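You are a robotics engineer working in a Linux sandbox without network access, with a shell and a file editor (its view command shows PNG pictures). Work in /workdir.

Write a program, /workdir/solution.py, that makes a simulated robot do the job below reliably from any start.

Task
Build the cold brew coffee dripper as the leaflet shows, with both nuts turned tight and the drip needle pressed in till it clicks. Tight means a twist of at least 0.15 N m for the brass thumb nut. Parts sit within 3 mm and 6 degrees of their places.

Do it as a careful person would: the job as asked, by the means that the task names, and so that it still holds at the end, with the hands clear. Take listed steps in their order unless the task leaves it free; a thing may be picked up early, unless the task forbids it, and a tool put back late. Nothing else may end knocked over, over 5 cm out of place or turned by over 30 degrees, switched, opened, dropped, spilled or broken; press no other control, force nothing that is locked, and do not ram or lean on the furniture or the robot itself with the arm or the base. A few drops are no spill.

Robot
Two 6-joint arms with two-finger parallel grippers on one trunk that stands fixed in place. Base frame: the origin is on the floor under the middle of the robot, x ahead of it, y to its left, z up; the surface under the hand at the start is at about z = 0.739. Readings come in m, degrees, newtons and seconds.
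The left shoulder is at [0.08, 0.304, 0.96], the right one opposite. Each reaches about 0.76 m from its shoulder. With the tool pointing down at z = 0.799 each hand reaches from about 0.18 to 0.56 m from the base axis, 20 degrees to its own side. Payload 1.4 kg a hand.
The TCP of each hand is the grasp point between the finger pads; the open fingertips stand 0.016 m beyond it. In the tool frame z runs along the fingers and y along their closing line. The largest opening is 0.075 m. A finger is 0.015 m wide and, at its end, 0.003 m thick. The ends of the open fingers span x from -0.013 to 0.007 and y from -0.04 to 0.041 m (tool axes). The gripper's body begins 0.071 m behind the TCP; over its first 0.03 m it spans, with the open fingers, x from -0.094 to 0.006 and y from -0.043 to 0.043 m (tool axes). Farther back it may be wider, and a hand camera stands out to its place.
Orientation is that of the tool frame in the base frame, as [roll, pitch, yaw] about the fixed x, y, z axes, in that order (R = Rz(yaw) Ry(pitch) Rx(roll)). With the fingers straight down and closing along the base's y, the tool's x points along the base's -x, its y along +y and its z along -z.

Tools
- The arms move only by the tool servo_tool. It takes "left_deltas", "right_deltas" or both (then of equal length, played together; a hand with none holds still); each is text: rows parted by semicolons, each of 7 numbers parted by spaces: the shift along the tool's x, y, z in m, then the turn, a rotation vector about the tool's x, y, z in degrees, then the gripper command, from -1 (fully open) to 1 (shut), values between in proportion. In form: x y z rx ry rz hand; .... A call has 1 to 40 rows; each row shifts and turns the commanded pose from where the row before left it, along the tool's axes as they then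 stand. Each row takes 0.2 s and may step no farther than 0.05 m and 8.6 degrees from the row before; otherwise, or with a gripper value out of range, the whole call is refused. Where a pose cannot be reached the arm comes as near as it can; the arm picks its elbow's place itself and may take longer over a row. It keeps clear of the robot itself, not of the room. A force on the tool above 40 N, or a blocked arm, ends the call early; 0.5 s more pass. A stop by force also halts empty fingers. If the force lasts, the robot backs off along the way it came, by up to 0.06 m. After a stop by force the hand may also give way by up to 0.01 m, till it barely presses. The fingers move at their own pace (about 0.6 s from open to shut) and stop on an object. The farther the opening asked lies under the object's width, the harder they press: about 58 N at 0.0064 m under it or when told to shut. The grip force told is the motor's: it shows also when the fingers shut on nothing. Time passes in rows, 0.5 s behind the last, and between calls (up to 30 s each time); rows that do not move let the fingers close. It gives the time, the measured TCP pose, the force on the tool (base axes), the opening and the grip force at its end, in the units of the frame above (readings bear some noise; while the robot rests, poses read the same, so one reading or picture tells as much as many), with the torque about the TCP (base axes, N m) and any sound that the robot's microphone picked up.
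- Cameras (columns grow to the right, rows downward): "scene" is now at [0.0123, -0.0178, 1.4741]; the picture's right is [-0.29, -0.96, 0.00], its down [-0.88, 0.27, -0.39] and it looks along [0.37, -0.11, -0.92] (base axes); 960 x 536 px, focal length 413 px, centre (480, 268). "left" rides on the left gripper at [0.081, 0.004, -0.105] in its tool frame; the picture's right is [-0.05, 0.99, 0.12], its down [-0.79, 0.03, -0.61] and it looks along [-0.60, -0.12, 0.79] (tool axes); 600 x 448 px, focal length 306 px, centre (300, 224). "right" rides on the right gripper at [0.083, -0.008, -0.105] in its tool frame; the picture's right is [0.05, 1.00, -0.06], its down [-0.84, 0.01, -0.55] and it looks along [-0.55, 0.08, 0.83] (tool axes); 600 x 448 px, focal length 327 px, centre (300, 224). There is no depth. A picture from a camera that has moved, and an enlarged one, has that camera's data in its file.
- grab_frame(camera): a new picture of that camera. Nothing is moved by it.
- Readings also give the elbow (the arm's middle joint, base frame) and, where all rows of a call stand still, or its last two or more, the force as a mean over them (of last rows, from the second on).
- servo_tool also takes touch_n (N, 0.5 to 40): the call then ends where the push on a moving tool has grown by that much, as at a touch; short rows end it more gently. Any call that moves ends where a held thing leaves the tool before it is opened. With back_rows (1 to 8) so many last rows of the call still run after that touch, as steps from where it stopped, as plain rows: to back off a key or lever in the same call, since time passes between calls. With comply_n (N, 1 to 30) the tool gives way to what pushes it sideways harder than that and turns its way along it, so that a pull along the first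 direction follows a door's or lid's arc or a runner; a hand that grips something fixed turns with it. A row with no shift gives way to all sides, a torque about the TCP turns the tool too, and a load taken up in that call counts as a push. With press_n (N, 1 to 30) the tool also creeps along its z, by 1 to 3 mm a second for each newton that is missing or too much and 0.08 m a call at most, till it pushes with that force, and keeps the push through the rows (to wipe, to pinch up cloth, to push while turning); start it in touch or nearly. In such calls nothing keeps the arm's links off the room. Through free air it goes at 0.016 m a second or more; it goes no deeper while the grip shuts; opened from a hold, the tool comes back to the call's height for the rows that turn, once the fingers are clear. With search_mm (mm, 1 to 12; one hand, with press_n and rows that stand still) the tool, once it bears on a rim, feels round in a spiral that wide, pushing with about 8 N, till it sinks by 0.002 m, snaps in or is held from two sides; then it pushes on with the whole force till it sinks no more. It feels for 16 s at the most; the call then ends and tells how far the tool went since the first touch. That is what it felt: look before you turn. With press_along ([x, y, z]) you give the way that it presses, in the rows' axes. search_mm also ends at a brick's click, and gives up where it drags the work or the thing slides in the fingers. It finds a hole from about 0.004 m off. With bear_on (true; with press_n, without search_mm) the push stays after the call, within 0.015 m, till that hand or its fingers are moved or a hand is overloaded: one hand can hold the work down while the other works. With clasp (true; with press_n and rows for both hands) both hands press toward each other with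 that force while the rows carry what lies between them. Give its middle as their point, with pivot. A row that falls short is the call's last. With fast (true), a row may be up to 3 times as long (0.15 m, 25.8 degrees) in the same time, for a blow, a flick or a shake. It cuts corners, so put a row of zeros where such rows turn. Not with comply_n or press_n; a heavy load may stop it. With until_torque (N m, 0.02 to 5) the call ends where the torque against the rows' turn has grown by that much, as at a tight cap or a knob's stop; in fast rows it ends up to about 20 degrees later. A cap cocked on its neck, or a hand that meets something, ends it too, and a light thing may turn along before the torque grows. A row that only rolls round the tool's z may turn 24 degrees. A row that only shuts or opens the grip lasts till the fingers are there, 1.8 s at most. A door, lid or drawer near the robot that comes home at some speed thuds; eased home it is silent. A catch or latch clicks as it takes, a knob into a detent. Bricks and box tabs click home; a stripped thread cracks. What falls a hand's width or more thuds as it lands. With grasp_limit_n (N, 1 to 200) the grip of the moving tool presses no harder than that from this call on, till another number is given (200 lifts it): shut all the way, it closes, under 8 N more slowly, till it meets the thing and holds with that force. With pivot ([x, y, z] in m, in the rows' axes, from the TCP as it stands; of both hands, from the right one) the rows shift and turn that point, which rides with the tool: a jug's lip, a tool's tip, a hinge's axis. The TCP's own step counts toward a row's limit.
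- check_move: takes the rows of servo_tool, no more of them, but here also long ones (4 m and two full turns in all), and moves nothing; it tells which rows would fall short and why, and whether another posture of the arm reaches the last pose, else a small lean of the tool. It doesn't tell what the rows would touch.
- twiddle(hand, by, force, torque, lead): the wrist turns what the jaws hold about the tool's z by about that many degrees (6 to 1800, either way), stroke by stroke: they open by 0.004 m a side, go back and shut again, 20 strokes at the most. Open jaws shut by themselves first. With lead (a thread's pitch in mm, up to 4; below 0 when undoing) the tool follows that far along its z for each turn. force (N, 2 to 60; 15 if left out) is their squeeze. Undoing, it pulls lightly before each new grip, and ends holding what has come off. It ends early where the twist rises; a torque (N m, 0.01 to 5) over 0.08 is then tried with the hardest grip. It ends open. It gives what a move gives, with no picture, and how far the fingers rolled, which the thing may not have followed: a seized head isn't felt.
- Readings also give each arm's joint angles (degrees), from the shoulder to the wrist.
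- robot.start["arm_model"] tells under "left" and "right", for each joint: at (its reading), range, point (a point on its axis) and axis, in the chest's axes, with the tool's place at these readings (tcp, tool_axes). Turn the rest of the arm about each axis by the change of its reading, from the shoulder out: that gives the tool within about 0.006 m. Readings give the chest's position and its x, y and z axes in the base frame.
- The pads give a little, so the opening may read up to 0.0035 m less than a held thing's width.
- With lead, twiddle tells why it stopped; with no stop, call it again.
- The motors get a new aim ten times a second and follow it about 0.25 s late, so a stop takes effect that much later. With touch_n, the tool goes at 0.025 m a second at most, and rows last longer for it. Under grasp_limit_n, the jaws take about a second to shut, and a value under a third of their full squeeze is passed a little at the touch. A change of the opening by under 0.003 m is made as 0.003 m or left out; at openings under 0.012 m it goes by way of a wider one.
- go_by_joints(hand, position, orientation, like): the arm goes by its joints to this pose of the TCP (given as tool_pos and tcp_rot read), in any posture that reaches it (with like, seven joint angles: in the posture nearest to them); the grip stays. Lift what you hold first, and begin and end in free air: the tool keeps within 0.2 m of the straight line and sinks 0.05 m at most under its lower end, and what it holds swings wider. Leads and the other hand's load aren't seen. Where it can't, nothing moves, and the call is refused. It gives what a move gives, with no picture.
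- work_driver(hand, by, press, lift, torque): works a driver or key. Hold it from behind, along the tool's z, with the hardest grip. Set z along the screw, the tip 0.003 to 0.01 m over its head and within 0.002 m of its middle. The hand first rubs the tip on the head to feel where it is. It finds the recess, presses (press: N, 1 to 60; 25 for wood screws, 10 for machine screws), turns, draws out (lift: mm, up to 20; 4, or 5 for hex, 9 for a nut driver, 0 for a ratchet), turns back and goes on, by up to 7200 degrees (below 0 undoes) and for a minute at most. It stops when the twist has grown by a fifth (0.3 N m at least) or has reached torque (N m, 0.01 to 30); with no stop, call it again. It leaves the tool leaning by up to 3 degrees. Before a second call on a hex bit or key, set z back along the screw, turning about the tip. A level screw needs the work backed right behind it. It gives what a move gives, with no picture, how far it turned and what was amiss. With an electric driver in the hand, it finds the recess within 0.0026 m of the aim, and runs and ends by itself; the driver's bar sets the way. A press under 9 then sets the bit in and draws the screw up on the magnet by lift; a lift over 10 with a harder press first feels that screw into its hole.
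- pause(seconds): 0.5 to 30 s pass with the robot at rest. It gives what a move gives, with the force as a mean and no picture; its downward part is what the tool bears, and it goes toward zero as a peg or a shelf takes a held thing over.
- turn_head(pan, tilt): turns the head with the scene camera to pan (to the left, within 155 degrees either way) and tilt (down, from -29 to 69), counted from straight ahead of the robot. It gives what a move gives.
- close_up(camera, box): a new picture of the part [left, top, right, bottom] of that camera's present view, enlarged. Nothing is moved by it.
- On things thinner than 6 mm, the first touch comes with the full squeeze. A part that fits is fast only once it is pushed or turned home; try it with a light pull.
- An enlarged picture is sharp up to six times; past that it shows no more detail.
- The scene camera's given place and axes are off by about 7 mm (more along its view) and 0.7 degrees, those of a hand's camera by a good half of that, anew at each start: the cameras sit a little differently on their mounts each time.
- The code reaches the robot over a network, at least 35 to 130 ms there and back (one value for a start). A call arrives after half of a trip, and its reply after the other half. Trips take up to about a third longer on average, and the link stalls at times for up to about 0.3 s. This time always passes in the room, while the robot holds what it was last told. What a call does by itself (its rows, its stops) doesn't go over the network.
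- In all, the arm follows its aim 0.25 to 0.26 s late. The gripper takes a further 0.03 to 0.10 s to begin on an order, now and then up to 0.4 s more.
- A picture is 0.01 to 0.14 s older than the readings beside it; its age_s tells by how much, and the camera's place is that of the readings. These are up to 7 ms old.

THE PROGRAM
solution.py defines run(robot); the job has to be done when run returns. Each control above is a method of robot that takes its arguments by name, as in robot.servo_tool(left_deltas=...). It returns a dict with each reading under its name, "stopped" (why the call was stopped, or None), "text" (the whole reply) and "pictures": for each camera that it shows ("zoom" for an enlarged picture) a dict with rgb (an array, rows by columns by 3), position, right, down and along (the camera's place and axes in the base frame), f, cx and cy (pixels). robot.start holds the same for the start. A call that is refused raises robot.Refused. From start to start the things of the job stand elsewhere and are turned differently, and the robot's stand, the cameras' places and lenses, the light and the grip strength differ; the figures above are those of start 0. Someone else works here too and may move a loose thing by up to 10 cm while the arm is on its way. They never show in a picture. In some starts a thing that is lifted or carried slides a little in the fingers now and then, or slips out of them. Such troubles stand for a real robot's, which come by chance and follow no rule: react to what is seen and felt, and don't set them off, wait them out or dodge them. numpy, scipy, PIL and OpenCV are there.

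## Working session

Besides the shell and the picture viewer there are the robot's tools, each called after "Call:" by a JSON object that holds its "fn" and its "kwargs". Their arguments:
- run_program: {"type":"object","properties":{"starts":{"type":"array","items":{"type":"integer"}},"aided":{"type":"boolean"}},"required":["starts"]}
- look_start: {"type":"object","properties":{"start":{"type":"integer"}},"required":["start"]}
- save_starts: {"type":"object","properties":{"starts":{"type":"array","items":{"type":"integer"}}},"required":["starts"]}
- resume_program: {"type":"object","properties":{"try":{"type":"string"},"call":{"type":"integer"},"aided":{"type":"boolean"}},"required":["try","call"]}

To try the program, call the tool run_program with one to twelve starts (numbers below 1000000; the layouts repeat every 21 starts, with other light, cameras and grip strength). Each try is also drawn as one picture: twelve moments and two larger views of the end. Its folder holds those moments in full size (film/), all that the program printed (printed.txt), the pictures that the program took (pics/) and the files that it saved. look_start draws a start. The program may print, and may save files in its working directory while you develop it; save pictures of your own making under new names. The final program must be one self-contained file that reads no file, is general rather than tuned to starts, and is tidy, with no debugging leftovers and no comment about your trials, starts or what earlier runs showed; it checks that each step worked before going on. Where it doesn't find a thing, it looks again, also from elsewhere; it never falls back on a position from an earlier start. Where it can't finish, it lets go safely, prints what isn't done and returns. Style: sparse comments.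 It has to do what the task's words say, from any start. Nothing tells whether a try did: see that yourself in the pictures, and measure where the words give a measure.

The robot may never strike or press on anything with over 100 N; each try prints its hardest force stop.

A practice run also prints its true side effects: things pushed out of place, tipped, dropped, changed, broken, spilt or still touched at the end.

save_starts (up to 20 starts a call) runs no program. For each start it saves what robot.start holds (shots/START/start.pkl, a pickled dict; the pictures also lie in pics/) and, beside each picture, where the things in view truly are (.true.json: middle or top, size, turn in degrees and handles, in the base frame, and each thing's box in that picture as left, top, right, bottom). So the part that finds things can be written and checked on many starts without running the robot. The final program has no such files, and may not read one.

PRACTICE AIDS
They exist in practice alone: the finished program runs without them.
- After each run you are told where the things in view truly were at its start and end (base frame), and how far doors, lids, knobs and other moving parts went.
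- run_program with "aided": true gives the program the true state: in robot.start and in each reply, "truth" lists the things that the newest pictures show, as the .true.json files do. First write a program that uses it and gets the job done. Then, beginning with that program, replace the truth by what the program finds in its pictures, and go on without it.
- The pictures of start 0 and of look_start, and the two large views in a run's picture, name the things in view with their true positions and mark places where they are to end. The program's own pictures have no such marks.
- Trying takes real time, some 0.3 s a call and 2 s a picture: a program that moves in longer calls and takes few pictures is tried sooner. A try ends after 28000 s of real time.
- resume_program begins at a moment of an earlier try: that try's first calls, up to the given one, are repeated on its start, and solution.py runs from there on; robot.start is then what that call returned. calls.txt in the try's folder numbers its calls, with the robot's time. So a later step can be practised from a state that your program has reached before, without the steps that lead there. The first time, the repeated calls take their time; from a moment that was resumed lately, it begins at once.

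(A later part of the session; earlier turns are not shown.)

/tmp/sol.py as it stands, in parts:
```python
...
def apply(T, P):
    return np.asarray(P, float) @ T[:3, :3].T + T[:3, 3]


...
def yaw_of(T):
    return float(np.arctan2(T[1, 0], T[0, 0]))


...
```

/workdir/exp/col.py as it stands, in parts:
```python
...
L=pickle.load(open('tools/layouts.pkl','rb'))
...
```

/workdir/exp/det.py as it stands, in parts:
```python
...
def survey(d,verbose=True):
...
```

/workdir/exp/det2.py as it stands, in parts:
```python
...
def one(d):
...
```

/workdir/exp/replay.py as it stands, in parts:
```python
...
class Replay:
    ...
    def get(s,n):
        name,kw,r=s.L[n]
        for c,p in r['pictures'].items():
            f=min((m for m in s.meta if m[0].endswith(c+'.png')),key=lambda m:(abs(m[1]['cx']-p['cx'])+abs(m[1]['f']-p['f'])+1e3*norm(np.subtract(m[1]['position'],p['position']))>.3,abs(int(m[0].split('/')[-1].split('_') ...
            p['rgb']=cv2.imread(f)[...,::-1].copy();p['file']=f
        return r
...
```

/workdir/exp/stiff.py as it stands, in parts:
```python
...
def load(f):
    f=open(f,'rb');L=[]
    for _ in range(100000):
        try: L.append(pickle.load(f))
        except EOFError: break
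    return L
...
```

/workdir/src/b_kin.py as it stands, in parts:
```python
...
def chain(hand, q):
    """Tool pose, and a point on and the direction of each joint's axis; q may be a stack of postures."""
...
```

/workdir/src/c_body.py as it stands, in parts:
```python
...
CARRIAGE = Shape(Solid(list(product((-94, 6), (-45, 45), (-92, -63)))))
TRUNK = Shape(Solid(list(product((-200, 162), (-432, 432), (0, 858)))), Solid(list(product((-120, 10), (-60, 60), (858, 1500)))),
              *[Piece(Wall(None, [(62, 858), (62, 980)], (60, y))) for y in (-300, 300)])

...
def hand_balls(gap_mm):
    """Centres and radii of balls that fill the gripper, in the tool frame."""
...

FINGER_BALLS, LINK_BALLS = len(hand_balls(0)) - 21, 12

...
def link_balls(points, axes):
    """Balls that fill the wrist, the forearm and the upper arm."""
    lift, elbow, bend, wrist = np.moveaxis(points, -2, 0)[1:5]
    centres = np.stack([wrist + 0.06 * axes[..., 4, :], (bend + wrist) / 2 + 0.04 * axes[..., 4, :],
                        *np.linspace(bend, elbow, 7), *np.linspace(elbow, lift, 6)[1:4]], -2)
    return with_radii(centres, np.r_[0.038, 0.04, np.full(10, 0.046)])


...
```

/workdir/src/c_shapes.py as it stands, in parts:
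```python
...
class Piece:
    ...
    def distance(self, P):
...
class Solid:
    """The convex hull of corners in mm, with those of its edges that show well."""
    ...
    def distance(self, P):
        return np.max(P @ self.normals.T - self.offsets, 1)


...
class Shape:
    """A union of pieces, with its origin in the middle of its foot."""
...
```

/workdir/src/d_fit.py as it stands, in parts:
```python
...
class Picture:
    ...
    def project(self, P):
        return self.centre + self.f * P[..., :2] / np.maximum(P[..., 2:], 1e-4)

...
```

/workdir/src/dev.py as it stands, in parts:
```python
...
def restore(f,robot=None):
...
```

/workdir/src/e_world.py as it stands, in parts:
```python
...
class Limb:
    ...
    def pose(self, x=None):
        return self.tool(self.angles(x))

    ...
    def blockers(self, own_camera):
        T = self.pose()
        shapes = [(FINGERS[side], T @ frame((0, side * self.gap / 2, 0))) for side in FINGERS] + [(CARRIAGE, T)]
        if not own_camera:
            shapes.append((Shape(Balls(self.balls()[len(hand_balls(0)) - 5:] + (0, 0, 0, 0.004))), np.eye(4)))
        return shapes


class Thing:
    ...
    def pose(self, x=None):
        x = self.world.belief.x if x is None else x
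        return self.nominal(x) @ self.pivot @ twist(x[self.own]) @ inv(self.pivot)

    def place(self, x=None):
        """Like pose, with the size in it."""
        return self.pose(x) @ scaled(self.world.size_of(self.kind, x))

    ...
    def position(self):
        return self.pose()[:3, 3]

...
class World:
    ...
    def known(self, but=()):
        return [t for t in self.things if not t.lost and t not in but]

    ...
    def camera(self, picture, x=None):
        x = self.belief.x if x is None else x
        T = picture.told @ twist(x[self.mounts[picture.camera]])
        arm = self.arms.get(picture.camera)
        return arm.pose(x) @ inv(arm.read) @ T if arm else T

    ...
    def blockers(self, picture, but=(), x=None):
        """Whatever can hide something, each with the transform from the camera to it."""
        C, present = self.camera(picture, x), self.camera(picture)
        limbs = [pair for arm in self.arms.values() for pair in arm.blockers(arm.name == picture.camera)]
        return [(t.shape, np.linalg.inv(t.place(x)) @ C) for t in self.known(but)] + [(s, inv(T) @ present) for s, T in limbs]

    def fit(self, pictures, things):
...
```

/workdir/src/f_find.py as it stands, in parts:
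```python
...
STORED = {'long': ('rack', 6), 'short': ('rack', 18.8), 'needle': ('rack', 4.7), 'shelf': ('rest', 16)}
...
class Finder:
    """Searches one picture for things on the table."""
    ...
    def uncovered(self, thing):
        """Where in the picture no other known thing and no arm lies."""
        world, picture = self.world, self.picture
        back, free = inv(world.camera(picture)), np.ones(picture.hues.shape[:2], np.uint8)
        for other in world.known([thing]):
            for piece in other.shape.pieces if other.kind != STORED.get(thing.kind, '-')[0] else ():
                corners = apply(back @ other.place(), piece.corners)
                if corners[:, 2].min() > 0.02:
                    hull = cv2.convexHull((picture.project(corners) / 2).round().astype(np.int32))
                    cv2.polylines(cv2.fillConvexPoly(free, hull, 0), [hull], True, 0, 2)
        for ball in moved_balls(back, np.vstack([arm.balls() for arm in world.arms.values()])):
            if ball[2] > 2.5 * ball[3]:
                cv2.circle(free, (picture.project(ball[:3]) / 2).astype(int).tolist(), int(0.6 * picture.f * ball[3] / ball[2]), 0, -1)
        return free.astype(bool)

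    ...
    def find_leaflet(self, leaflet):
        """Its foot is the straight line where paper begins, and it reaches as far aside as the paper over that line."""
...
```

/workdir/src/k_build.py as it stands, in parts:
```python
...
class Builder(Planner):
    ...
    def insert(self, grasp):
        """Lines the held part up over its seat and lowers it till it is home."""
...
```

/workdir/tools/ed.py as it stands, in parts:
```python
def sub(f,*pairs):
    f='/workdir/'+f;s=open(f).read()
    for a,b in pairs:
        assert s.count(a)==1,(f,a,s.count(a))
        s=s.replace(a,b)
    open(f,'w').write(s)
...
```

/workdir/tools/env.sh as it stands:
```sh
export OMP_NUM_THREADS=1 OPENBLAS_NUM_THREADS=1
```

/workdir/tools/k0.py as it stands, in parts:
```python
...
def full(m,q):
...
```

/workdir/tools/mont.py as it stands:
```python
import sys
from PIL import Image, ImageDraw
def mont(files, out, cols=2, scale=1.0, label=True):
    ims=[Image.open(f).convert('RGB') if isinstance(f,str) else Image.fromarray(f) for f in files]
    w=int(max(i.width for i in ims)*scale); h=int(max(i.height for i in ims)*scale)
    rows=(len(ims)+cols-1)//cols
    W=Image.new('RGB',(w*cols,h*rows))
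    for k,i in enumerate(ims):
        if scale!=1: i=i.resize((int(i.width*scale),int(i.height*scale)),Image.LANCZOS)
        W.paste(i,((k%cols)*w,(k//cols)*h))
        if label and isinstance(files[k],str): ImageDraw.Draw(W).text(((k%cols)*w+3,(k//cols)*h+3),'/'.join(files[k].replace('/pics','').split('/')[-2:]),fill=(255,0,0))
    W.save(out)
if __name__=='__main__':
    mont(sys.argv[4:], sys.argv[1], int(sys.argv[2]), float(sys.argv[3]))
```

```bash
cd /workdir && cat tools/ed.py && python - <<'E'
import sys; sys.path.insert(0,'tools')
from ed import *
sub('src/c_body.py',
("""TRUNK = Shape(Solid(list(product((-200, 162), (-432, 432), (0, 858)))), Solid(list(product((-120, 10), (-60, 60), (858, 1500)))),
""","""PLINTH = Shape(Solid(list(product((-200, 162), (-432, 432), (0, 858)))))
TRUNK = Shape(*PLINTH.pieces, Solid(list(product((-120, 10), (-60, 60), (858, 1500)))),
"""),
("len(hand_balls(0)) - 21, 12","len(hand_balls(0)) - 21, 11"),
("np.linspace(elbow, lift, 6)[1:4]], -2)","np.linspace(elbow, lift, 5)[1:3]], -2)"),
("np.full(10, 0.046)","np.full(9, 0.046)"))
sub('src/e_world.py',
("""        limbs = [pair for arm in self.arms.values() for pair in arm.blockers(arm.name == picture.camera)]
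        return [(t.shape, np.linalg.inv(t.place(x)) @ C) for t in self.known(but)] + [(s, inv(T) @ present) for s, T in limbs]
""","""        body = [(PLINTH, np.eye(4))] + [pair for arm in self.arms.values() for pair in arm.blockers(arm.name == picture.camera)]
        return [(t.shape, np.linalg.inv(t.place(x)) @ C) for t in self.known(but)] + [(s, inv(T) @ present) for s, T in body]
"""))
sub('src/f_find.py',
("""        \"\"\"Where in the picture no other known thing and no arm lies.\"\"\"""","""        \"\"\"Where in the picture neither another known thing nor the robot lies.\"\"\""""),
("""        for other in world.known([thing]):
            for piece in other.shape.pieces if other.kind != STORED.get(thing.kind, '-')[0] else ():
                corners = apply(back @ other.place(), piece.corners)
""","""        others = [(t.shape, t.place()) for t in world.known([thing]) if t.kind != STORED.get(thing.kind, '-')[0]]
        for shape, T in others + [(PLINTH, np.eye(4))]:
            for piece in shape.pieces:
                corners = apply(back @ T, piece.corners)
"""))
E
. tools/env.sh; python - <<'E'
import sys; sys.path[:0]=['/workdir/src']
from k_build import *
for q2 in (30,60,75,90,105,118):
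    q=np.array([0,q2,40,0,0,0])*DEG
    _,p,a=chain('left',q);b=link_balls(p,a)
    print(q2,((TRUNK.distance(b[:,:3])-b[:,3])/MM).round())
E
ls runs | tail -8; ls runs/04*_start423 | head -30
```

```text
def sub(f,*pairs):
    f='/workdir/'+f;s=open(f).read()
    for a,b in pairs:
        assert s.count(a)==1,(f,a,s.count(a))
        s=s.replace(a,b)
    open(f,'w').write(s)
def cut(f,a,b,new):
    """replace from marker a up to (not including) marker b; b=None -> end"""
    f='/workdir/'+f;s=open(f).read();assert s.count(a)==1,(f,a,s.count(a));i=s.index(a);j=len(s) if b is None else s.index(b,i+1)
    open(f,'w').write(s[:i]+new+s[j:])
30 [423. 393. 366. 331. 296. 261. 226. 194. 181. 116.  51.]
60 [444. 402. 352. 310. 268. 226. 194. 191. 172. 106.  40.]
75 [475. 431. 374. 333. 292. 251. 209. 168. 127. 106.  41.]
90 [466. 422. 362. 325. 287. 249. 211. 174. 136.  70.  44.]
105 [416. 377. 317. 285. 253. 222. 190. 159. 127.  63.  22.]
118 [344. 309. 253. 228. 203. 179. 154. 130. 105.  47.  -6.]
040_start321
040_start323
041_start420
041_start422
041_start423
041_start429
042_start302
042_start429
calls.txt
film
film.png
final.jpg
log.pkl
ov
ov_001.jpg
ov_002.jpg
ov_003.jpg
ov_004.jpg
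ov_005.jpg
ov_006.jpg
ov_007.jpg
ov_008.jpg
ov_009.jpg
ov_010.jpg
ov_011.jpg
ov_012.jpg
ov_013.jpg
ov_014.jpg
ov_015.jpg
ov_016.jpg
ov_017.jpg
ov_018.jpg
ov_019.jpg
ov_020.jpg
ov_021.jpg
ov_022.jpg
ov_023.jpg
ov_024.jpg
```

```bash
cd /workdir && (. tools/env.sh; timeout 560 python exp/mock.py > /tmp/mock_all.txt 2>&1 &) ; grep -nE 'find (amber|leaflet)|SETBACK' runs/041_start423/say.txt | cut -c1-260 | head -50; cat exp/replay.py | head -40
```

```text
18:11/8/29 find amber 1.01 (0.66 1.00 0.78) [452. 398.] 0.70 (0.35 1.00 0.78) [464. 410.]
58:63/108/130 SETBACK Stopped('stopped in row 5 (left hand): the held thing left the tool; the commanded pose is now the measured one')
101:106/165/196 SETBACK forced drop funnel [0.56 0.07 0.85] 0
102:108/166/197 SETBACK Stopped('dropped')
185:198/282/351 SETBACK Setback('the long has shifted in the fingers')
210:230/318/401 SETBACK forced drop shelf [0.38 0.05 0.91] 0
211:232/319/402 SETBACK Stopped('dropped')
251:276/381/475 SETBACK forced drop amber [0.43 0.38 0.95] 0
252:278/382/476 SETBACK Stopped('dropped')
266:289/388/489 find amber 1.00 (0.68 1.00 0.92) [422. 406.] lying 0.93 (0.68 1.00 0.92) [422. 406.] lying 0.76 (0.45 1.00 0.79) [375. 436.] lying 0.70 (0.36 1.00 0.72) [392. 438.]
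277:312/452/561 SETBACK Stopped('stopped in row 7 (right hand): the held thing left the tool; the commanded pose is now the measured one')
291:323/460/576 find amber 0.75 (0.48 1.00 0.60) [156. 218.] lying 0.68 (0.49 1.00 0.60) [156. 218.] lying 0.67 (0.34 1.00 0.68) [204. 226.] 0.62 (0.34 1.00 0.63) [200. 251.] lying
293:325/468/584 find amber 0.77 (0.78 0.67 0.20) [701. 343.] lying 0.74 (0.51 1.00 0.52) [730. 184.] lying 0.72 (0.66 0.65 0.19) [701. 343.] lying 0.71 (0.67 0.63 0.16) [693. 281.] lying
295:327/474/592 find amber 0.69 (0.46 1.00 0.52) [714. 202.] lying 0.68 (0.46 1.00 0.51) [726. 192.] lying 0.67 (0.41 0.97 0.59) [740. 209.] lying 0.67 (0.45 1.00 0.51) [728. 189.] lying
296:329/480/596 find amber 0.52 (0.65 0.04 0.38) [864. 394.] lying 0.44 (0.83 0.03 0.13) [847. 380.] lying 0.40 (0.68 0.04 0.28) [864. 394.] lying 0.22 (0.31 0.21 0.19) [850. 375.] lying
298:331/484/603 find amber 0.84 (0.53 0.66 0.75) [746. 214.] lying 0.83 (0.52 0.60 0.71) [730. 208.] lying 0.80 (0.59 0.25 0.75) [672. 186.] 0.80 (0.56 0.71 0.72) [746. 214.] lying
300:334/495/613 find amber 0.78 (0.63 0.41 0.45) [715. 240.] lying 0.75 (0.67 0.45 0.41) [715. 240.] lying 0.75 (0.70 0.29 0.42) [708. 251.] lying 0.73 (0.65 0.61 0.24) [748. 209.] lying
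302:336/500/618 find amber 0.79 (0.53 0.39 0.67) [715. 224.] lying 0.78 (0.53 0.36 0.74) [726. 238.] lying 0.78 (0.58 0.23 0.78) [744. 278.] 0.76 (0.57 0.37 0.76) [726. 238.] lying
303:338/505/623 find amber
305:340/508/628 find amber 0.88 (0.78 0.41 0.35) [751. 184.] lying 0.84 (0.78 0.15 0.65) [708. 243.] lying 0.80 (0.78 0.41 0.33) [747. 183.] lying 0.80 (0.78 0.28 0.37) [745. 193.] lying
306:341/514/637 find amber 0.75 (0.48 1.00 0.60) [156. 218.] lying 0.68 (0.49 1.00 0.60) [156. 218.] lying 0.67 (0.34 1.00 0.68) [200. 222.] 0.62 (0.34 1.00 0.63) [200. 251.] lying
307:341/514/637 SETBACK Astray("the amber isn't to be seen")
321:351/522/651 find amber 0.68 (0.35 1.00 0.68) [200. 226.] 0.62 (0.34 1.00 0.62) [200. 251.] lying 0.56 (0.29 1.00 0.60) [200. 262.] lying 0.56 (0.33 1.00 0.47) [708. 218.]
323:353/530/660 find amber 0.72 (0.50 1.00 0.51) [745. 180.] lying 0.72 (0.48 1.00 0.48) [720. 178.] 0.71 (0.50 1.00 0.49) [723. 192.] lying 0.70 (0.46 1.00 0.53) [735. 180.] lying
325:355/536/667 find amber 0.69 (0.50 0.99 0.39) [716. 206.] 0.63 (0.49 0.17 0.91) [215. 221.] lying 0.61 (0.34 0.33 0.76) [200. 238.] 0.60 (0.43 0.21 0.91) [221. 232.] lying
326:357/544/674 find amber
328:359/548/680 find amber 0.74 (0.53 0.35 0.56) [672. 186.] 0.74 (0.49 0.35 0.89) [215. 231.] lying 0.72 (0.41 0.45 0.72) [189. 263.] lying 0.70 (0.41 0.53 0.66) [197. 267.] lying
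330:362/559/690 find amber 0.72 (0.50 1.00 0.51) [719. 249.] lying 0.71 (0.50 1.00 0.50) [726. 255.] lying 0.71 (0.51 1.00 0.40) [716. 218.] 0.67 (0.54 1.00 0.48) [726. 255.] lying
332:364/564/697 find amber 0.76 (0.45 0.55 0.87) [213. 228.] lying 0.75 (0.50 0.57 0.88) [209. 228.] lying 0.74 (0.43 0.61 0.89) [209. 228.] lying 0.74 (0.39 0.70 0.71) [192. 242.]
334:366/570/705 find amber 0.71 (0.44 0.51 0.62) [707. 221.] lying 0.70 (0.43 0.61 0.61) [714. 223.] lying 0.68 (0.49 0.58 0.60) [707. 221.] lying 0.67 (0.42 1.00 0.50) [712. 230.]
336:368/578/713 find amber 0.77 (0.78 0.15 0.50) [749. 247.] lying 0.76 (0.82 0.20 0.30) [742. 241.] lying 0.74 (0.82 0.13 0.55) [749. 247.] lying 0.73 (0.74 0.29 0.27) [748. 174.] lying
337:369/584/723 find amber 0.75 (0.49 1.00 0.60) [160. 230.] lying 0.69 (0.50 1.00 0.60) [160. 230.] lying 0.68 (0.34 1.00 0.68) [204. 222.] 0.63 (0.34 1.00 0.63) [200. 251.] lying
341:370/584/727 SETBACK Astray("the amber isn't to be seen")
355:380/593/738 find amber 0.67 (0.33 1.00 0.68) [204. 222.] 0.63 (0.34 1.00 0.64) [200. 251.] lying 0.62 (0.32 1.00 0.66) [201. 246.] lying 0.57 (0.33 1.00 0.49) [712. 198.]
357:382/602/748 find amber 0.73 (0.52 1.00 0.49) [732. 195.] lying 0.72 (0.50 0.95 0.51) [745. 188.] lying 0.72 (0.49 1.00 0.52) [726. 183.] lying 0.68 (0.45 0.91 0.47) [720. 190.]
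359:384/608/756 find amber 0.73 (0.51 1.00 0.50) [717. 200.] lying 0.73 (0.50 1.00 0.51) [732. 181.] lying 0.72 (0.52 1.00 0.48) [726. 187.] lying 0.71 (0.52 1.00 0.44) [754. 149.] lying
360:386/616/762 find amber
362:388/621/770 find amber 0.76 (0.53 1.00 0.51) [730. 192.] lying 0.73 (0.46 0.96 0.60) [738. 212.] lying 0.72 (0.51 1.00 0.48) [724. 193.] lying 0.71 (0.52 0.97 0.60) [738. 212.] lying
364:391/632/782 find amber 0.83 (0.61 0.48 0.54) [723. 256.] lying 0.80 (0.68 0.23 0.61) [721. 221.] lying 0.75 (0.53 0.66 0.51) [709. 189.] lying 0.75 (0.51 0.57 0.49) [720. 234.]
366:393/639/790 find amber 0.98 (0.82 0.24 0.90) [155. 222.] lying 0.98 (0.83 0.26 0.89) [162. 200.] lying 0.95 (0.89 0.25 0.90) [162. 200.] lying 0.91 (0.64 0.40 0.87) [221. 235.] lying
367:398/652/800 SETBACK Stopped('the arm fell short')
469:517/808/1053 SETBACK forced drop short [0.52 0.42 0.92] 0
470:519/810/1055 SETBACK Stopped('dropped')
554:620/944/1282 SETBACK Astray("the dripper isn't where it was")
567:635/959/1335 SETBACK Astray("the dripper isn't where it was")
579:650/975/1367 SETBACK Astray("the dripper isn't where it was")
596:676/1017/1434 SETBACK Astray("the dripper isn't where it was")
613:702/1058/1500 SETBACK Astray("the dripper isn't where it was")
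649:747/1125/1601 SETBACK Astray('the nut is no longer where it was')
662:761/1147/1626 SETBACK Astray('the nut is no longer where it was')
"""Replays a run's log to the program (no robot): valid while the program asks the same calls."""
import sys; sys.path.insert(0,'/workdir/src')
from k_build import *
import dev,pickle,glob,json
class End(BaseException): pass
class Replay:
    class Refused(Exception): pass
    def __init__(s,d,n,stop):
        s.L={};s.n=n;s.stop=stop;f=open(d+'/log.pkl','rb')
        files=[p for p in sorted(glob.glob(d+'/pics/*.png'),key=lambda p:int(p.split('/')[-1].split('_')[0]))]
        s.meta=[(p,json.load(open(p[:-3]+'json'))) for p in files]
        while True:
            try: n,name,kw,r=pickle.load(f)
            except EOFError: break
            s.L[n]=(name,kw,r)
    def get(s,n):
        name,kw,r=s.L[n]
        for c,p in r['pictures'].items():
            f=min((m for m in s.meta if m[0].endswith(c+'.png')),key=lambda m:(abs(m[1]['cx']-p['cx'])+abs(m[1]['f']-p['f'])+1e3*norm(np.subtract(m[1]['position'],p['position']))>.3,abs(int(m[0].split('/')[-1].split('_')[0])-n*1.2)))[0]
            p['rgb']=cv2.imread(f)[...,::-1].copy();p['file']=f
        return r
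    def __getattr__(s,name):
        def call(**kw):
            s.n+=1
            if s.n>s.stop: raise End
            assert s.L[s.n][0]==name,(s.n,name,s.L[s.n][0])
            return s.get(s.n)
        return call
def upto(d,n,stop):
    dev.OUT=sys.stdout;dev.checkpoint=lambda j:None
    job=dev.restore(f'{d}/state_{n}.pkl',Replay(d,n,stop))
    try:
        for _ in range(17): job.do_step()
    except End: pass
    return job
```

```bash
cd /workdir && ls runs/041_start423/film runs/041_start423/*.pkl | head -40; . tools/env.sh; python - <<'E'
import sys; sys.path[:0]=['/workdir/src']
from k_build import *
import dev,glob
f=sorted(glob.glob('runs/041_start423/state_*.pkl'),key=lambda p:int(p.split('_')[-1][:-4]))[6]
j=dev.restore(f)
for t in j.world.things: print(t.kind,None if t.lost else (t.position.round(3),round(yaw_of(t.pose())/DEG)))
print(j.world.own_sizes)
E
```

```text
runs/041_start423/log.pkl
runs/041_start423/state_145.pkl
runs/041_start423/state_173.pkl
runs/041_start423/state_221.pkl
runs/041_start423/state_267.pkl
runs/041_start423/state_29.pkl
runs/041_start423/state_438.pkl
runs/041_start423/state_465.pkl
runs/041_start423/state_485.pkl
runs/041_start423/state_507.pkl
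runs/041_start423/state_53.pkl
runs/041_start423/state_553.pkl
runs/041_start423/state_578.pkl
runs/041_start423/state_599.pkl
runs/041_start423/state_97.pkl

runs/041_start423/film:
00_0s.png
01_67s.png
02_114s.png
03_175s.png
04_276s.png
05_388s.png
06_555s.png
07_660s.png
08_815s.png
09_952s.png
10_1067s.png
11_1170s.png
base (array([0.41, 0.22, 0.74]), 81)
cup (array([0.41, 0.22, 0.75]), -63)
beaker (array([0.41, 0.23, 0.76]), -24)
funnel (array([0.41, 0.23, 0.83]), 16)
long (array([0.4 , 0.16, 0.75]), -8)
long (array([0.42, 0.29, 0.75]), -9)
shelf (array([0.41, 0.22, 0.88]), 81)
shelf (array([0.43, 0.11, 0.76]), 6)
amber (array([0.45, 0.4 , 0.74]), 0)
filter (array([0.58, 0.27, 0.74]), 0)
dish (array([0.34, 0.52, 0.74]), 0)
short (array([0.58, 0.43, 0.76]), 84)
short (array([0.57, 0.47, 0.76]), 0)
nut (array([ 0.34, -0.24,  0.74]), 0)
nut (array([ 0.28, -0.04,  0.74]), 0)
flask (array([0.59, 0.18, 0.74]), 0)
needle (array([0.56, 0.6 , 0.74]), 0)
lid (array([ 0.56, -0.25,  0.74]), 0)
rack (array([0.57, 0.52, 0.74]), -86)
rest (array([0.43, 0.01, 0.74]), 95)
leaflet (array([0.91, 0.08, 0.74]), 5)
{'leaflet': np.float64(1.15), 'rest': 0.95}
```

View /workdir/runs/041_start423/film.png

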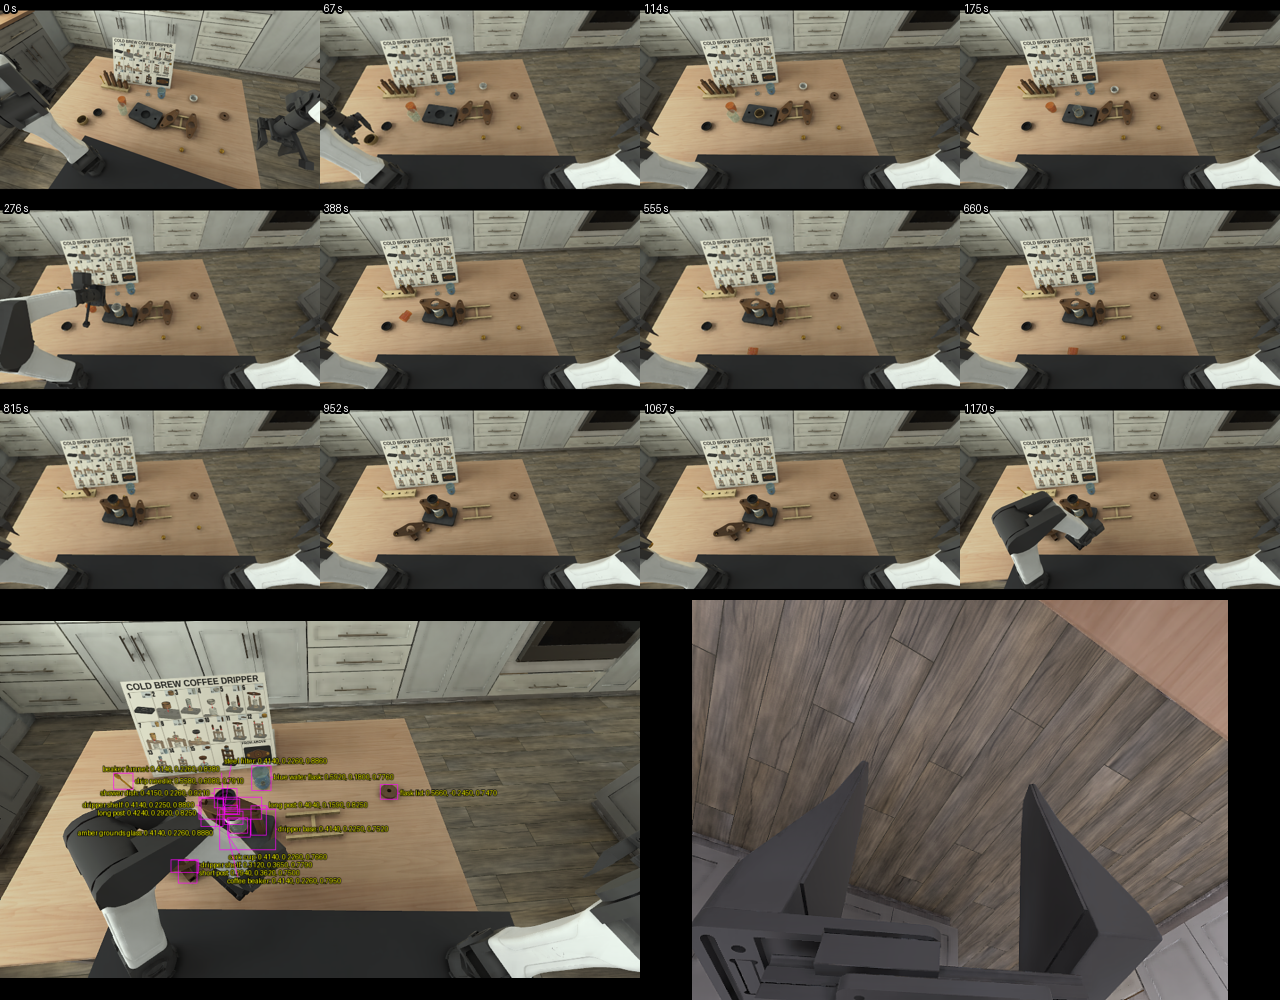

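```bash
cd /workdir && cat exp/leaf2.py | head -50; cat exp/det2.py | head -40; . tools/env.sh; python - <<'E'
import sys; sys.path[:0]=['/workdir/src']
from k_build import *
import dev,glob,pickle
for d in sorted(glob.glob('runs/0[34]*')):
    f=sorted(glob.glob(d+'/state_*.pkl'),key=lambda p:int(p.split('_')[-1][:-4]))
    if not f: continue
    try: j=dev.restore(f[0])
    except Exception as e: print(d,e); continue
    t=j.world.one('leaflet')
    print(d,None if t.lost else (t.position.round(3),round(yaw_of(t.pose())/DEG)),getattr(j.world,'own_sizes',{}).get('leaflet'),j.world.table_edges.ravel())
E
```

```text
import sys; sys.path[:0]=['/workdir/exp','/workdir/tools']
from det import *
import glob
I=[]
for st in range(105,126):
    d=glob.glob(f'runs/01[012]_start{st}')[0];w=pickle.load(open(f'tools/world_{st%21}.pkl','rb'))
    r=[r for n,name,kw,r in loadlog(d) if name=='grab_frame'][0];p=Picture(loadpic(r['file']),'scene');l=w.one('leaflet')
    A=inv(w.camera(p))@l.place();uv=p.project(apply(A,np.array([(156,226,274),(156,-226,274),(-2,-226,0),(-2,226,0)])*MM))
    H=cv2.getPerspectiveTransform(np.float32(uv),np.float32([(0,0),(380,0),(380,260),(0,260)]))
    I.append(cv2.warpPerspective(p.rgb,H,(380,260),flags=cv2.INTER_CUBIC))
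mont(I[:16],'pics/a.png',4)
"""The first search of the mosaic, on all runs that have one, against the true layouts."""
import sys; sys.path[:0]=['/workdir/exp','/workdir/tools']
import det
from replay import *
from col import K,L
def one(d):
    st=int(d.split('start')[1]);dev.OUT=open('/tmp/det_%d.txt'%st,'w')
    if st<200: w,p=det.survey(d,False)
    else:
        R=Replay(d,0,11);R.start=R.get(0);job=Builder(R);w=job.world
        try: job.survey()
        except End: pass
    T=[t for t in L[st%21] if t['name'] in K];E=[]
    for t in T: E.append(min([x.middle-t['centre'] for x in w.all(K[t['name']]) if not x.lost],key=norm,default=np.full(3,np.nan)))
    E=(np.array(E)-np.nanmedian(E,0))*1000
    return '%d lost %s off %s'%(st,[t.kind for t in w.things if t.lost],['%s %s'%(K[t['name']],e.round()) for t,e in zip(T,E) if norm(e[:2])>22 or abs(e[2])>8])
if __name__=='__main__':
    from multiprocessing import Pool
    ds=sys.argv[1:] or sorted(glob.glob('runs/01[012]_start1*')+[f[:-8] for f in glob.glob('runs/0[3-9]?_start[2-9]??/log.pkl')])
    with Pool(2) as P: print(*P.map(one,ds,1),sep='; ')
runs/031_start16 (array([ 0.72, -0.14,  0.74]), 2) 0.9545454545454555 [-0.08  1.   -0.51  0.08 -1.   -0.71  1.    0.08 -0.93]
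runs/031_start3 (array([0.89, 0.08, 0.75]), 5) 1.15 [-0.09  1.   -0.78  0.09 -1.   -0.45  1.    0.09 -0.99]
runs/032_start16 (array([ 0.72, -0.14,  0.74]), 2) 0.943181818181819 [-0.08  1.   -0.51  0.08 -1.   -0.71  1.    0.08 -0.93]
runs/033_start220 (array([0.71, 0.45, 0.73]), 10) 1.15 [-0.03  1.   -0.81  0.03 -1.   -0.44  1.    0.03 -0.75]
runs/033_start226 (array([ 0.74, -0.14,  0.73]), 4) 0.9545454545454554 [-0.1   1.   -0.51  0.1  -1.   -0.73  1.    0.1  -0.94]
runs/034_start211 (array([0.72, 0.04, 0.74]), 2) 0.9545454545454554 [-0.07  1.   -0.69  0.07 -1.   -0.53  1.    0.07 -0.96]
runs/034_start223 (array([ 0.7 , -0.03,  0.74]), 2) 1.0227272727272736 [-0.01  1.   -0.66  0.01 -1.   -0.59  1.    0.01 -0.96]
runs/034_start224 (array([0.65, 0.05, 0.74]), 0) 0.9318181818181827 [ 0.04  1.   -0.69 -0.04 -1.   -0.54  1.   -0.04 -0.89]
runs/034_start229 (array([0.68, 0.11, 0.75]), 2) 0.9772727272727282 [-0.05  1.   -0.74  0.05 -1.   -0.5   1.    0.05 -0.92]
runs/038_start319 (array([ 0.73, -0.09,  0.75]), 6) 0.943181818181819 [-0.08  1.   -0.53  0.08 -1.   -0.71  1.    0.08 -0.95]
runs/038_start320 (array([ 0.71, -0.  ,  0.74]), -4) 0.9659090909090916 [ 0.09  1.   -0.61 -0.09 -1.   -0.64  1.   -0.09 -0.94]
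runs/038_start321 (array([0.7 , 0.16, 0.75]), -6) 1.03409090909091 [ 0.12  0.99 -0.77 -0.12 -0.99 -0.45  0.99 -0.12 -0.98]
runs/038_start323 (array([0.68, 0.22, 0.74]), -4) 0.9772727272727277 [ 0.    1.   -0.77  0.   -1.   -0.46  1.    0.   -0.89]
runs/040_start211 (array([0.72, 0.04, 0.74]), 2) 0.9545454545454554 [-0.07  1.   -0.69  0.07 -1.   -0.53  1.    0.07 -0.96]
runs/040_start320 (array([ 0.71, -0.  ,  0.74]), -4) 0.9659090909090916 [ 0.09  1.   -0.61 -0.09 -1.   -0.64  1.   -0.09 -0.94]
runs/040_start321 (array([0.7 , 0.16, 0.75]), -7) 1.03409090909091 [ 0.12  0.99 -0.77 -0.12 -0.99 -0.45  0.99 -0.12 -0.98]
runs/040_start323 (array([0.68, 0.22, 0.74]), -4) 0.9886363636363648 [ 0.01  1.   -0.77 -0.01 -1.   -0.45  1.   -0.01 -0.97]
runs/041_start420 (array([ 0.69, -0.12,  0.74]), -7) 0.977272727272728 [ 0.08  1.   -0.51 -0.08 -1.   -0.71  1.   -0.08 -0.93]
runs/041_start422 (array([ 0.65, -0.06,  0.74]), -7) 1.0568181818181825 [ 0.1   0.99 -0.71 -0.1  -0.99 -0.54  0.99 -0.1  -0.89]
runs/041_start423 (array([0.91, 0.08, 0.74]), 5) 1.15 [-0.06  1.   -0.83  0.06 -1.   -0.41  1.    0.06 -1.  ]
runs/041_start429 (array([0.67, 0.27, 0.75]), 9) 0.965909090909092 [-0.09  1.   -0.79  0.09 -1.   -0.47  1.    0.09 -0.92]
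```

```bash
cd /workdir && cat exp/det.py | head -30; . tools/env.sh; python - <<'E'
import sys; sys.path[:0]=['/workdir/src','/workdir/tools','/workdir/exp']
from col import K,L
print(sorted({t['name'] for l in (L.values() if isinstance(L,dict) else L) for t in l}))
for k in range(21): print(k,[(t['name'],t['centre'],t['size'],t['yaw']) for t in L[k] if 'leaf' in t['name'] or 'table' in t['name']])
E
cut -c1-150 /tmp/mock_all.txt
```

```text
import sys; sys.path[:0]=['/workdir/exp','/workdir/tools']
from cal0 import *
from col import K,L
from f_find import *
import dev
def survey(d,verbose=True):
    dev.OUT=sys.stdout if verbose else open('/dev/null','w')
    log=loadlog(d);start=log[0][3]
    for h in SIDE: start['pictures'][h]=loadpic(f'{d}/pics/000_{h}.png')
    w=World(start)
    for h in SIDE: w.fit_fingers(Picture(start['pictures'][h],h))
    tiles=[]
    for n,name,kw,r in log:
        if 'left_tool_pos' in r and not tiles:
            for a in w.arms.values(): a.take_readings(r)
        if name=='grab_frame' and not tiles: whole=loadpic(r['file'])
        if name=='close_up': tiles.append(loadpic(r['file']))
    p=Picture(stitch(whole,tiles[:6]),'scene');t0=time.time()
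    F=Finder(w,p);F.find_lost(False);F.find_lost(True);p.F=F
    print(d,'s %.3f table %.4f t %.1f'%(w.scale,w.table,time.time()-t0))
    return w,p
def overlay(w,p,k=1):
    im=cv2.resize(p.rgb,None,fx=k,fy=k,interpolation=cv2.INTER_AREA);B=inv(w.camera(p));bl=w.blockers(p)
    for t in w.known():
        A=B@t.place();tr=Trace(p,0,0,t.shape,A,bl)
        for u in (p.project(apply(A,tr.edges[:,:3]))+.5)*k: cv2.circle(im,tuple(u.astype(int).tolist()),0,(0,255,0),-1)
    return im
if __name__=='__main__':
    mont([overlay(*survey(d),.62) for d in sys.argv[1:]],'pics/a.png',1)
['amber grounds glass', 'beaker funnel', 'blue water flask', 'brass thumb nut', 'coffee beaker', 'cork cup', 'drip needle', 'dripper base', 'dripper shelf', 'flask lid', 'long post', 'short post', 'shower dish', 'steel filter']
0 []
1 []
2 []
3 []
4 []
5 []
6 []
7 []
8 []
9 []
10 []
11 []
12 []
13 []
14 []
15 []
16 []
17 []
18 []
19 []
20 []
0 built 17 sim 727 calls 330 cpu 24 
1 built 17 sim 812 calls 372 cpu 31 
       plan funnel inf
       plan short 7.75 left [-6. 39. 106. -21. 21. 14.] lean 58 58 [0. 0. 1. 0.3 -0.07 0.74]
2 built 17 sim 761 calls 345 cpu 21 
3 built 17 sim 739 calls 341 cpu 28 
       plan lid 4.6 right [6. 59. 67. 39. 0. 0.] lean 16 16 [0. 0. 1. 0.3 0. 0.74]
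4 built 17 sim 760 calls 346 cpu 34 
5 built 17 sim 754 calls 350 cpu 23 
```

```bash
cd /workdir && mkdir -p /tmp/mos && cat > exp/mos.py <<'E'
"""Caches the first mosaic and the world after the base was found."""
import sys; sys.path[:0]=['/workdir/exp','/workdir/tools']
import det
from replay import *
class Got(BaseException): pass
def one(d):
    st=int(d.split('start')[1]);dev.OUT=open('/dev/null','w')
    def stop(F,l):
        for a in F.world.arms.values(): a.__dict__.pop('call',None)
        for k in ('tones','hues','pyramid'): F.picture.__dict__.pop(k,None)
        pickle.dump((F.world,F.picture),open(f'/tmp/mos/{st}.pkl','wb'));raise Got
    Finder.find_leaflet=stop
    try:
        if 100<st<200: det.survey(d,False)
        else:
            R=Replay(d,0,11);R.start=R.get(0);Builder(R).survey()
    except Got: return st
    except BaseException as e: return (st,repr(e))
if __name__=='__main__':
    ds={d.split('start')[1]:d for d in sorted(glob.glob('runs/01[012]_start1*')+[f[:-8] for f in glob.glob('runs/0[3-9]?_start*/log.pkl')])}
    import os
    print([one(d) for k,d in ds.items() if not os.path.exists(f'/tmp/mos/{k}.pkl')])
E
cat > exp/leaf3.py <<'E'
import sys; sys.path[:0]=['/workdir/exp','/workdir/tools']
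from replay import *
from mont import mont
I=[];dev.OUT=open('/dev/null','w')
fs=sorted(glob.glob('/tmp/mos/*.pkl'),key=lambda f:int(f[9:-4])%21)
for f in [f'/tmp/mos/{a}.pkl' for a in sys.argv[1:]] or fs:
    w,p=pickle.load(open(f,'rb'));w.table_edges=None;F=Finder(w,p);l=w.one('leaflet');F.find_leaflet(l);st=int(f[9:-4])
    print(st%21,st,None if l.lost else (l.position[:2].round(3),round(yaw_of(l.pose())/DEG)),'%.2f'%w.own_sizes['leaflet'],w.table_edges[2,1].round(2),w.table_edges[:,2],getattr(F,'dbg',''))
    im=p.rgb.copy();B=inv(w.camera(p))
    if not l.lost: cv2.polylines(im,[p.project(apply(B@l.place(),np.array([(156,226,274),(156,-226,274),(-2,-226,0),(-2,226,0)])*MM)).astype(np.int32)],True,(0,255,0),6)
    for e in w.table_edges:
        n=np.r_[e[:2],0];P=-e[2]*n+np.outer(np.linspace(-1,1,50),np.cross(UP,n))+UP*w.table;P=apply(B,P);cv2.polylines(im,[p.project(P[P[:,2]>.1]).astype(np.int32)],False,(255,0,0),5)
    k=(640 if sys.argv[1:] else 400)/im.shape[1];im=cv2.resize(im,None,fx=k,fy=k,interpolation=cv2.INTER_AREA);cv2.putText(im,str(st),(5,20),0,.7,(0,0,255),2);I.append(im)
mont(I,'pics/a.png',2 if sys.argv[1:] else 4)
E
. tools/env.sh; timeout 400 python exp/mos.py; timeout 170 python exp/leaf3.py
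```

```text
[105, 106, 107, 108, 109, 110, 111, 112, 113, 114, 115, 116, 117, 118, 119, 120, 121, 122, 123, 124, 125, (16, "KeyError('left')"), 3, 220, 226, 211, 223, 224, 229, 319, 320, 321, 323, 420, 422, 423, 429]
0 105 (array([ 0.69, -0.12]), -7) 1.01 -0.1 [-0.55 -0.69 -0.94] 
0 420 (array([ 0.67, -0.12]), -7) 0.98 -0.09 [-0.53 -0.68 -0.91] 
1 211 (array([0.72, 0.05]), 2) 0.95 0.08 [-0.66 -0.55 -0.96] 
1 106 (array([0.72, 0.04]), 2) 0.98 0.06 [-0.68 -0.56 -0.96] 
2 422 (array([ 0.65, -0.05]), -6) 1.06 -0.1 [-0.71 -0.55 -0.91] 
2 107 (array([ 0.66, -0.06]), -7) 1.02 -0.11 [-0.69 -0.54 -0.91] 
3 108 (array([0.64, 0.35]), 10) 0.95 0.1 [-0.78 -0.44 -0.99] 
3 3 (array([0.91, 0.08]), 5) 1.15 0.08 [-0.79 -0.44 -0.99] 
3 423 (array([0.91, 0.08]), 5) 1.15 0.08 [-0.79 -0.43 -0.99] 
4 109 (array([ 0.73, -0.08]), 6) 0.95 0.08 [-0.54 -0.71 -0.93] 
4 319 (array([ 0.73, -0.08]), 6) 0.94 0.07 [-0.54 -0.69 -0.93] 
5 110 (array([0.72, 0.01]), -4) 0.98 -0.1 [-0.66 -0.61 -0.95] 
5 320 (array([ 0.73, -0.01]), -4) 0.97 -0.1 [-0.64 -0.62 -0.96] 
6 321 (array([0.7 , 0.16]), -6) 1.03 -0.1 [-0.77 -0.45 -0.97] 
6 111 (array([0.71, 0.16]), -7) 1.06 -0.12 [-0.79 -0.46 -0.91] 
7 112 (array([0.71, 0.04]), -2) 0.97 0.0 [-0.65 -0.59 -0.93] 
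8 323 (array([0.68, 0.23]), -4) 0.99 0.0 [-0.78 -0.45 -0.98] 
8 113 (array([0.67, 0.22]), -4) 0.98 0.0 [-0.76 -0.45 -0.97] 
9 114 (array([0.68, 0.26]), 9) 0.93 0.07 [-0.78 -0.45 -0.91] 
9 429 (array([0.69, 0.28]), 10) 0.97 0.09 [-0.8  -0.46 -0.93] 
10 220 (array([0.74, 0.26]), 0) 1.03 0.03 [-0.83 -0.43 -0.9 ] 
10 115 (array([0.74, 0.23]), -2) 1.03 0.03 [-0.8  -0.45 -0.99] 
11 116 (array([ 0.65, -0.01]), 1) 1.00 0.09 [-0.48 -0.74 -0.89] 
12 117 (array([0.66, 0.06]), -8) 1.03 -0.14 [-0.81 -0.45 -0.92] 
13 223 (array([ 0.72, -0.03]), 2) 1.02 0.01 [-0.67 -0.58 -0.96] 
13 118 (array([ 0.72, -0.03]), 2) 1.02 0.01 [-0.67 -0.58 -0.96] 
14 224 (array([0.64, 0.04]), 0) 0.93 -0.05 [-0.7  -0.53 -0.9 ] 
14 119 (array([0.64, 0.05]), 1) 0.92 -0.04 [-0.69 -0.52 -0.89] 
15 120 (array([0.68, 0.09]), -1) 0.91 -0.05 [-0.75 -0.51 -0.93] 
16 121 (array([ 0.72, -0.13]), 2) 0.95 0.07 [-0.54 -0.69 -0.93] 
16 226 (array([ 0.73, -0.13]), 3) 0.95 0.08 [-0.53 -0.7  -0.93] 
17 122 (array([0.71, 0.11]), -5) 0.90 -0.03 [-0.78 -0.45 -0.91] 
18 123 (array([0.7, 0.1]), -1) 0.97 -0.13 [-0.74 -0.52 -0.91] 
19 124 (array([0.69, 0.12]), 2) 0.98 0.06 [-0.73 -0.51 -0.94] 
19 229 (array([0.69, 0.12]), 2) 0.98 0.05 [-0.74 -0.51 -0.95] 
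20 125 (array([ 0.69, -0.02]), 12) 0.97 0.12 [-0.65 -0.59 -0.95] 
```

```bash
cd /workdir && . tools/env.sh; timeout 170 python exp/leaf3.py 423 220 323 122 123 116
```

```text
3 423 (array([0.91, 0.08]), 5) 1.15 0.08 [-0.79 -0.43 -0.99] 
10 220 (array([0.74, 0.26]), 0) 1.03 0.03 [-0.83 -0.43 -0.9 ] 
8 323 (array([0.68, 0.23]), -4) 0.99 0.0 [-0.78 -0.45 -0.98] 
17 122 (array([0.71, 0.11]), -5) 0.90 -0.03 [-0.78 -0.45 -0.91] 
18 123 (array([0.7, 0.1]), -1) 0.97 -0.13 [-0.74 -0.52 -0.91] 
11 116 (array([ 0.65, -0.01]), 1) 1.00 0.09 [-0.48 -0.74 -0.89] 
```

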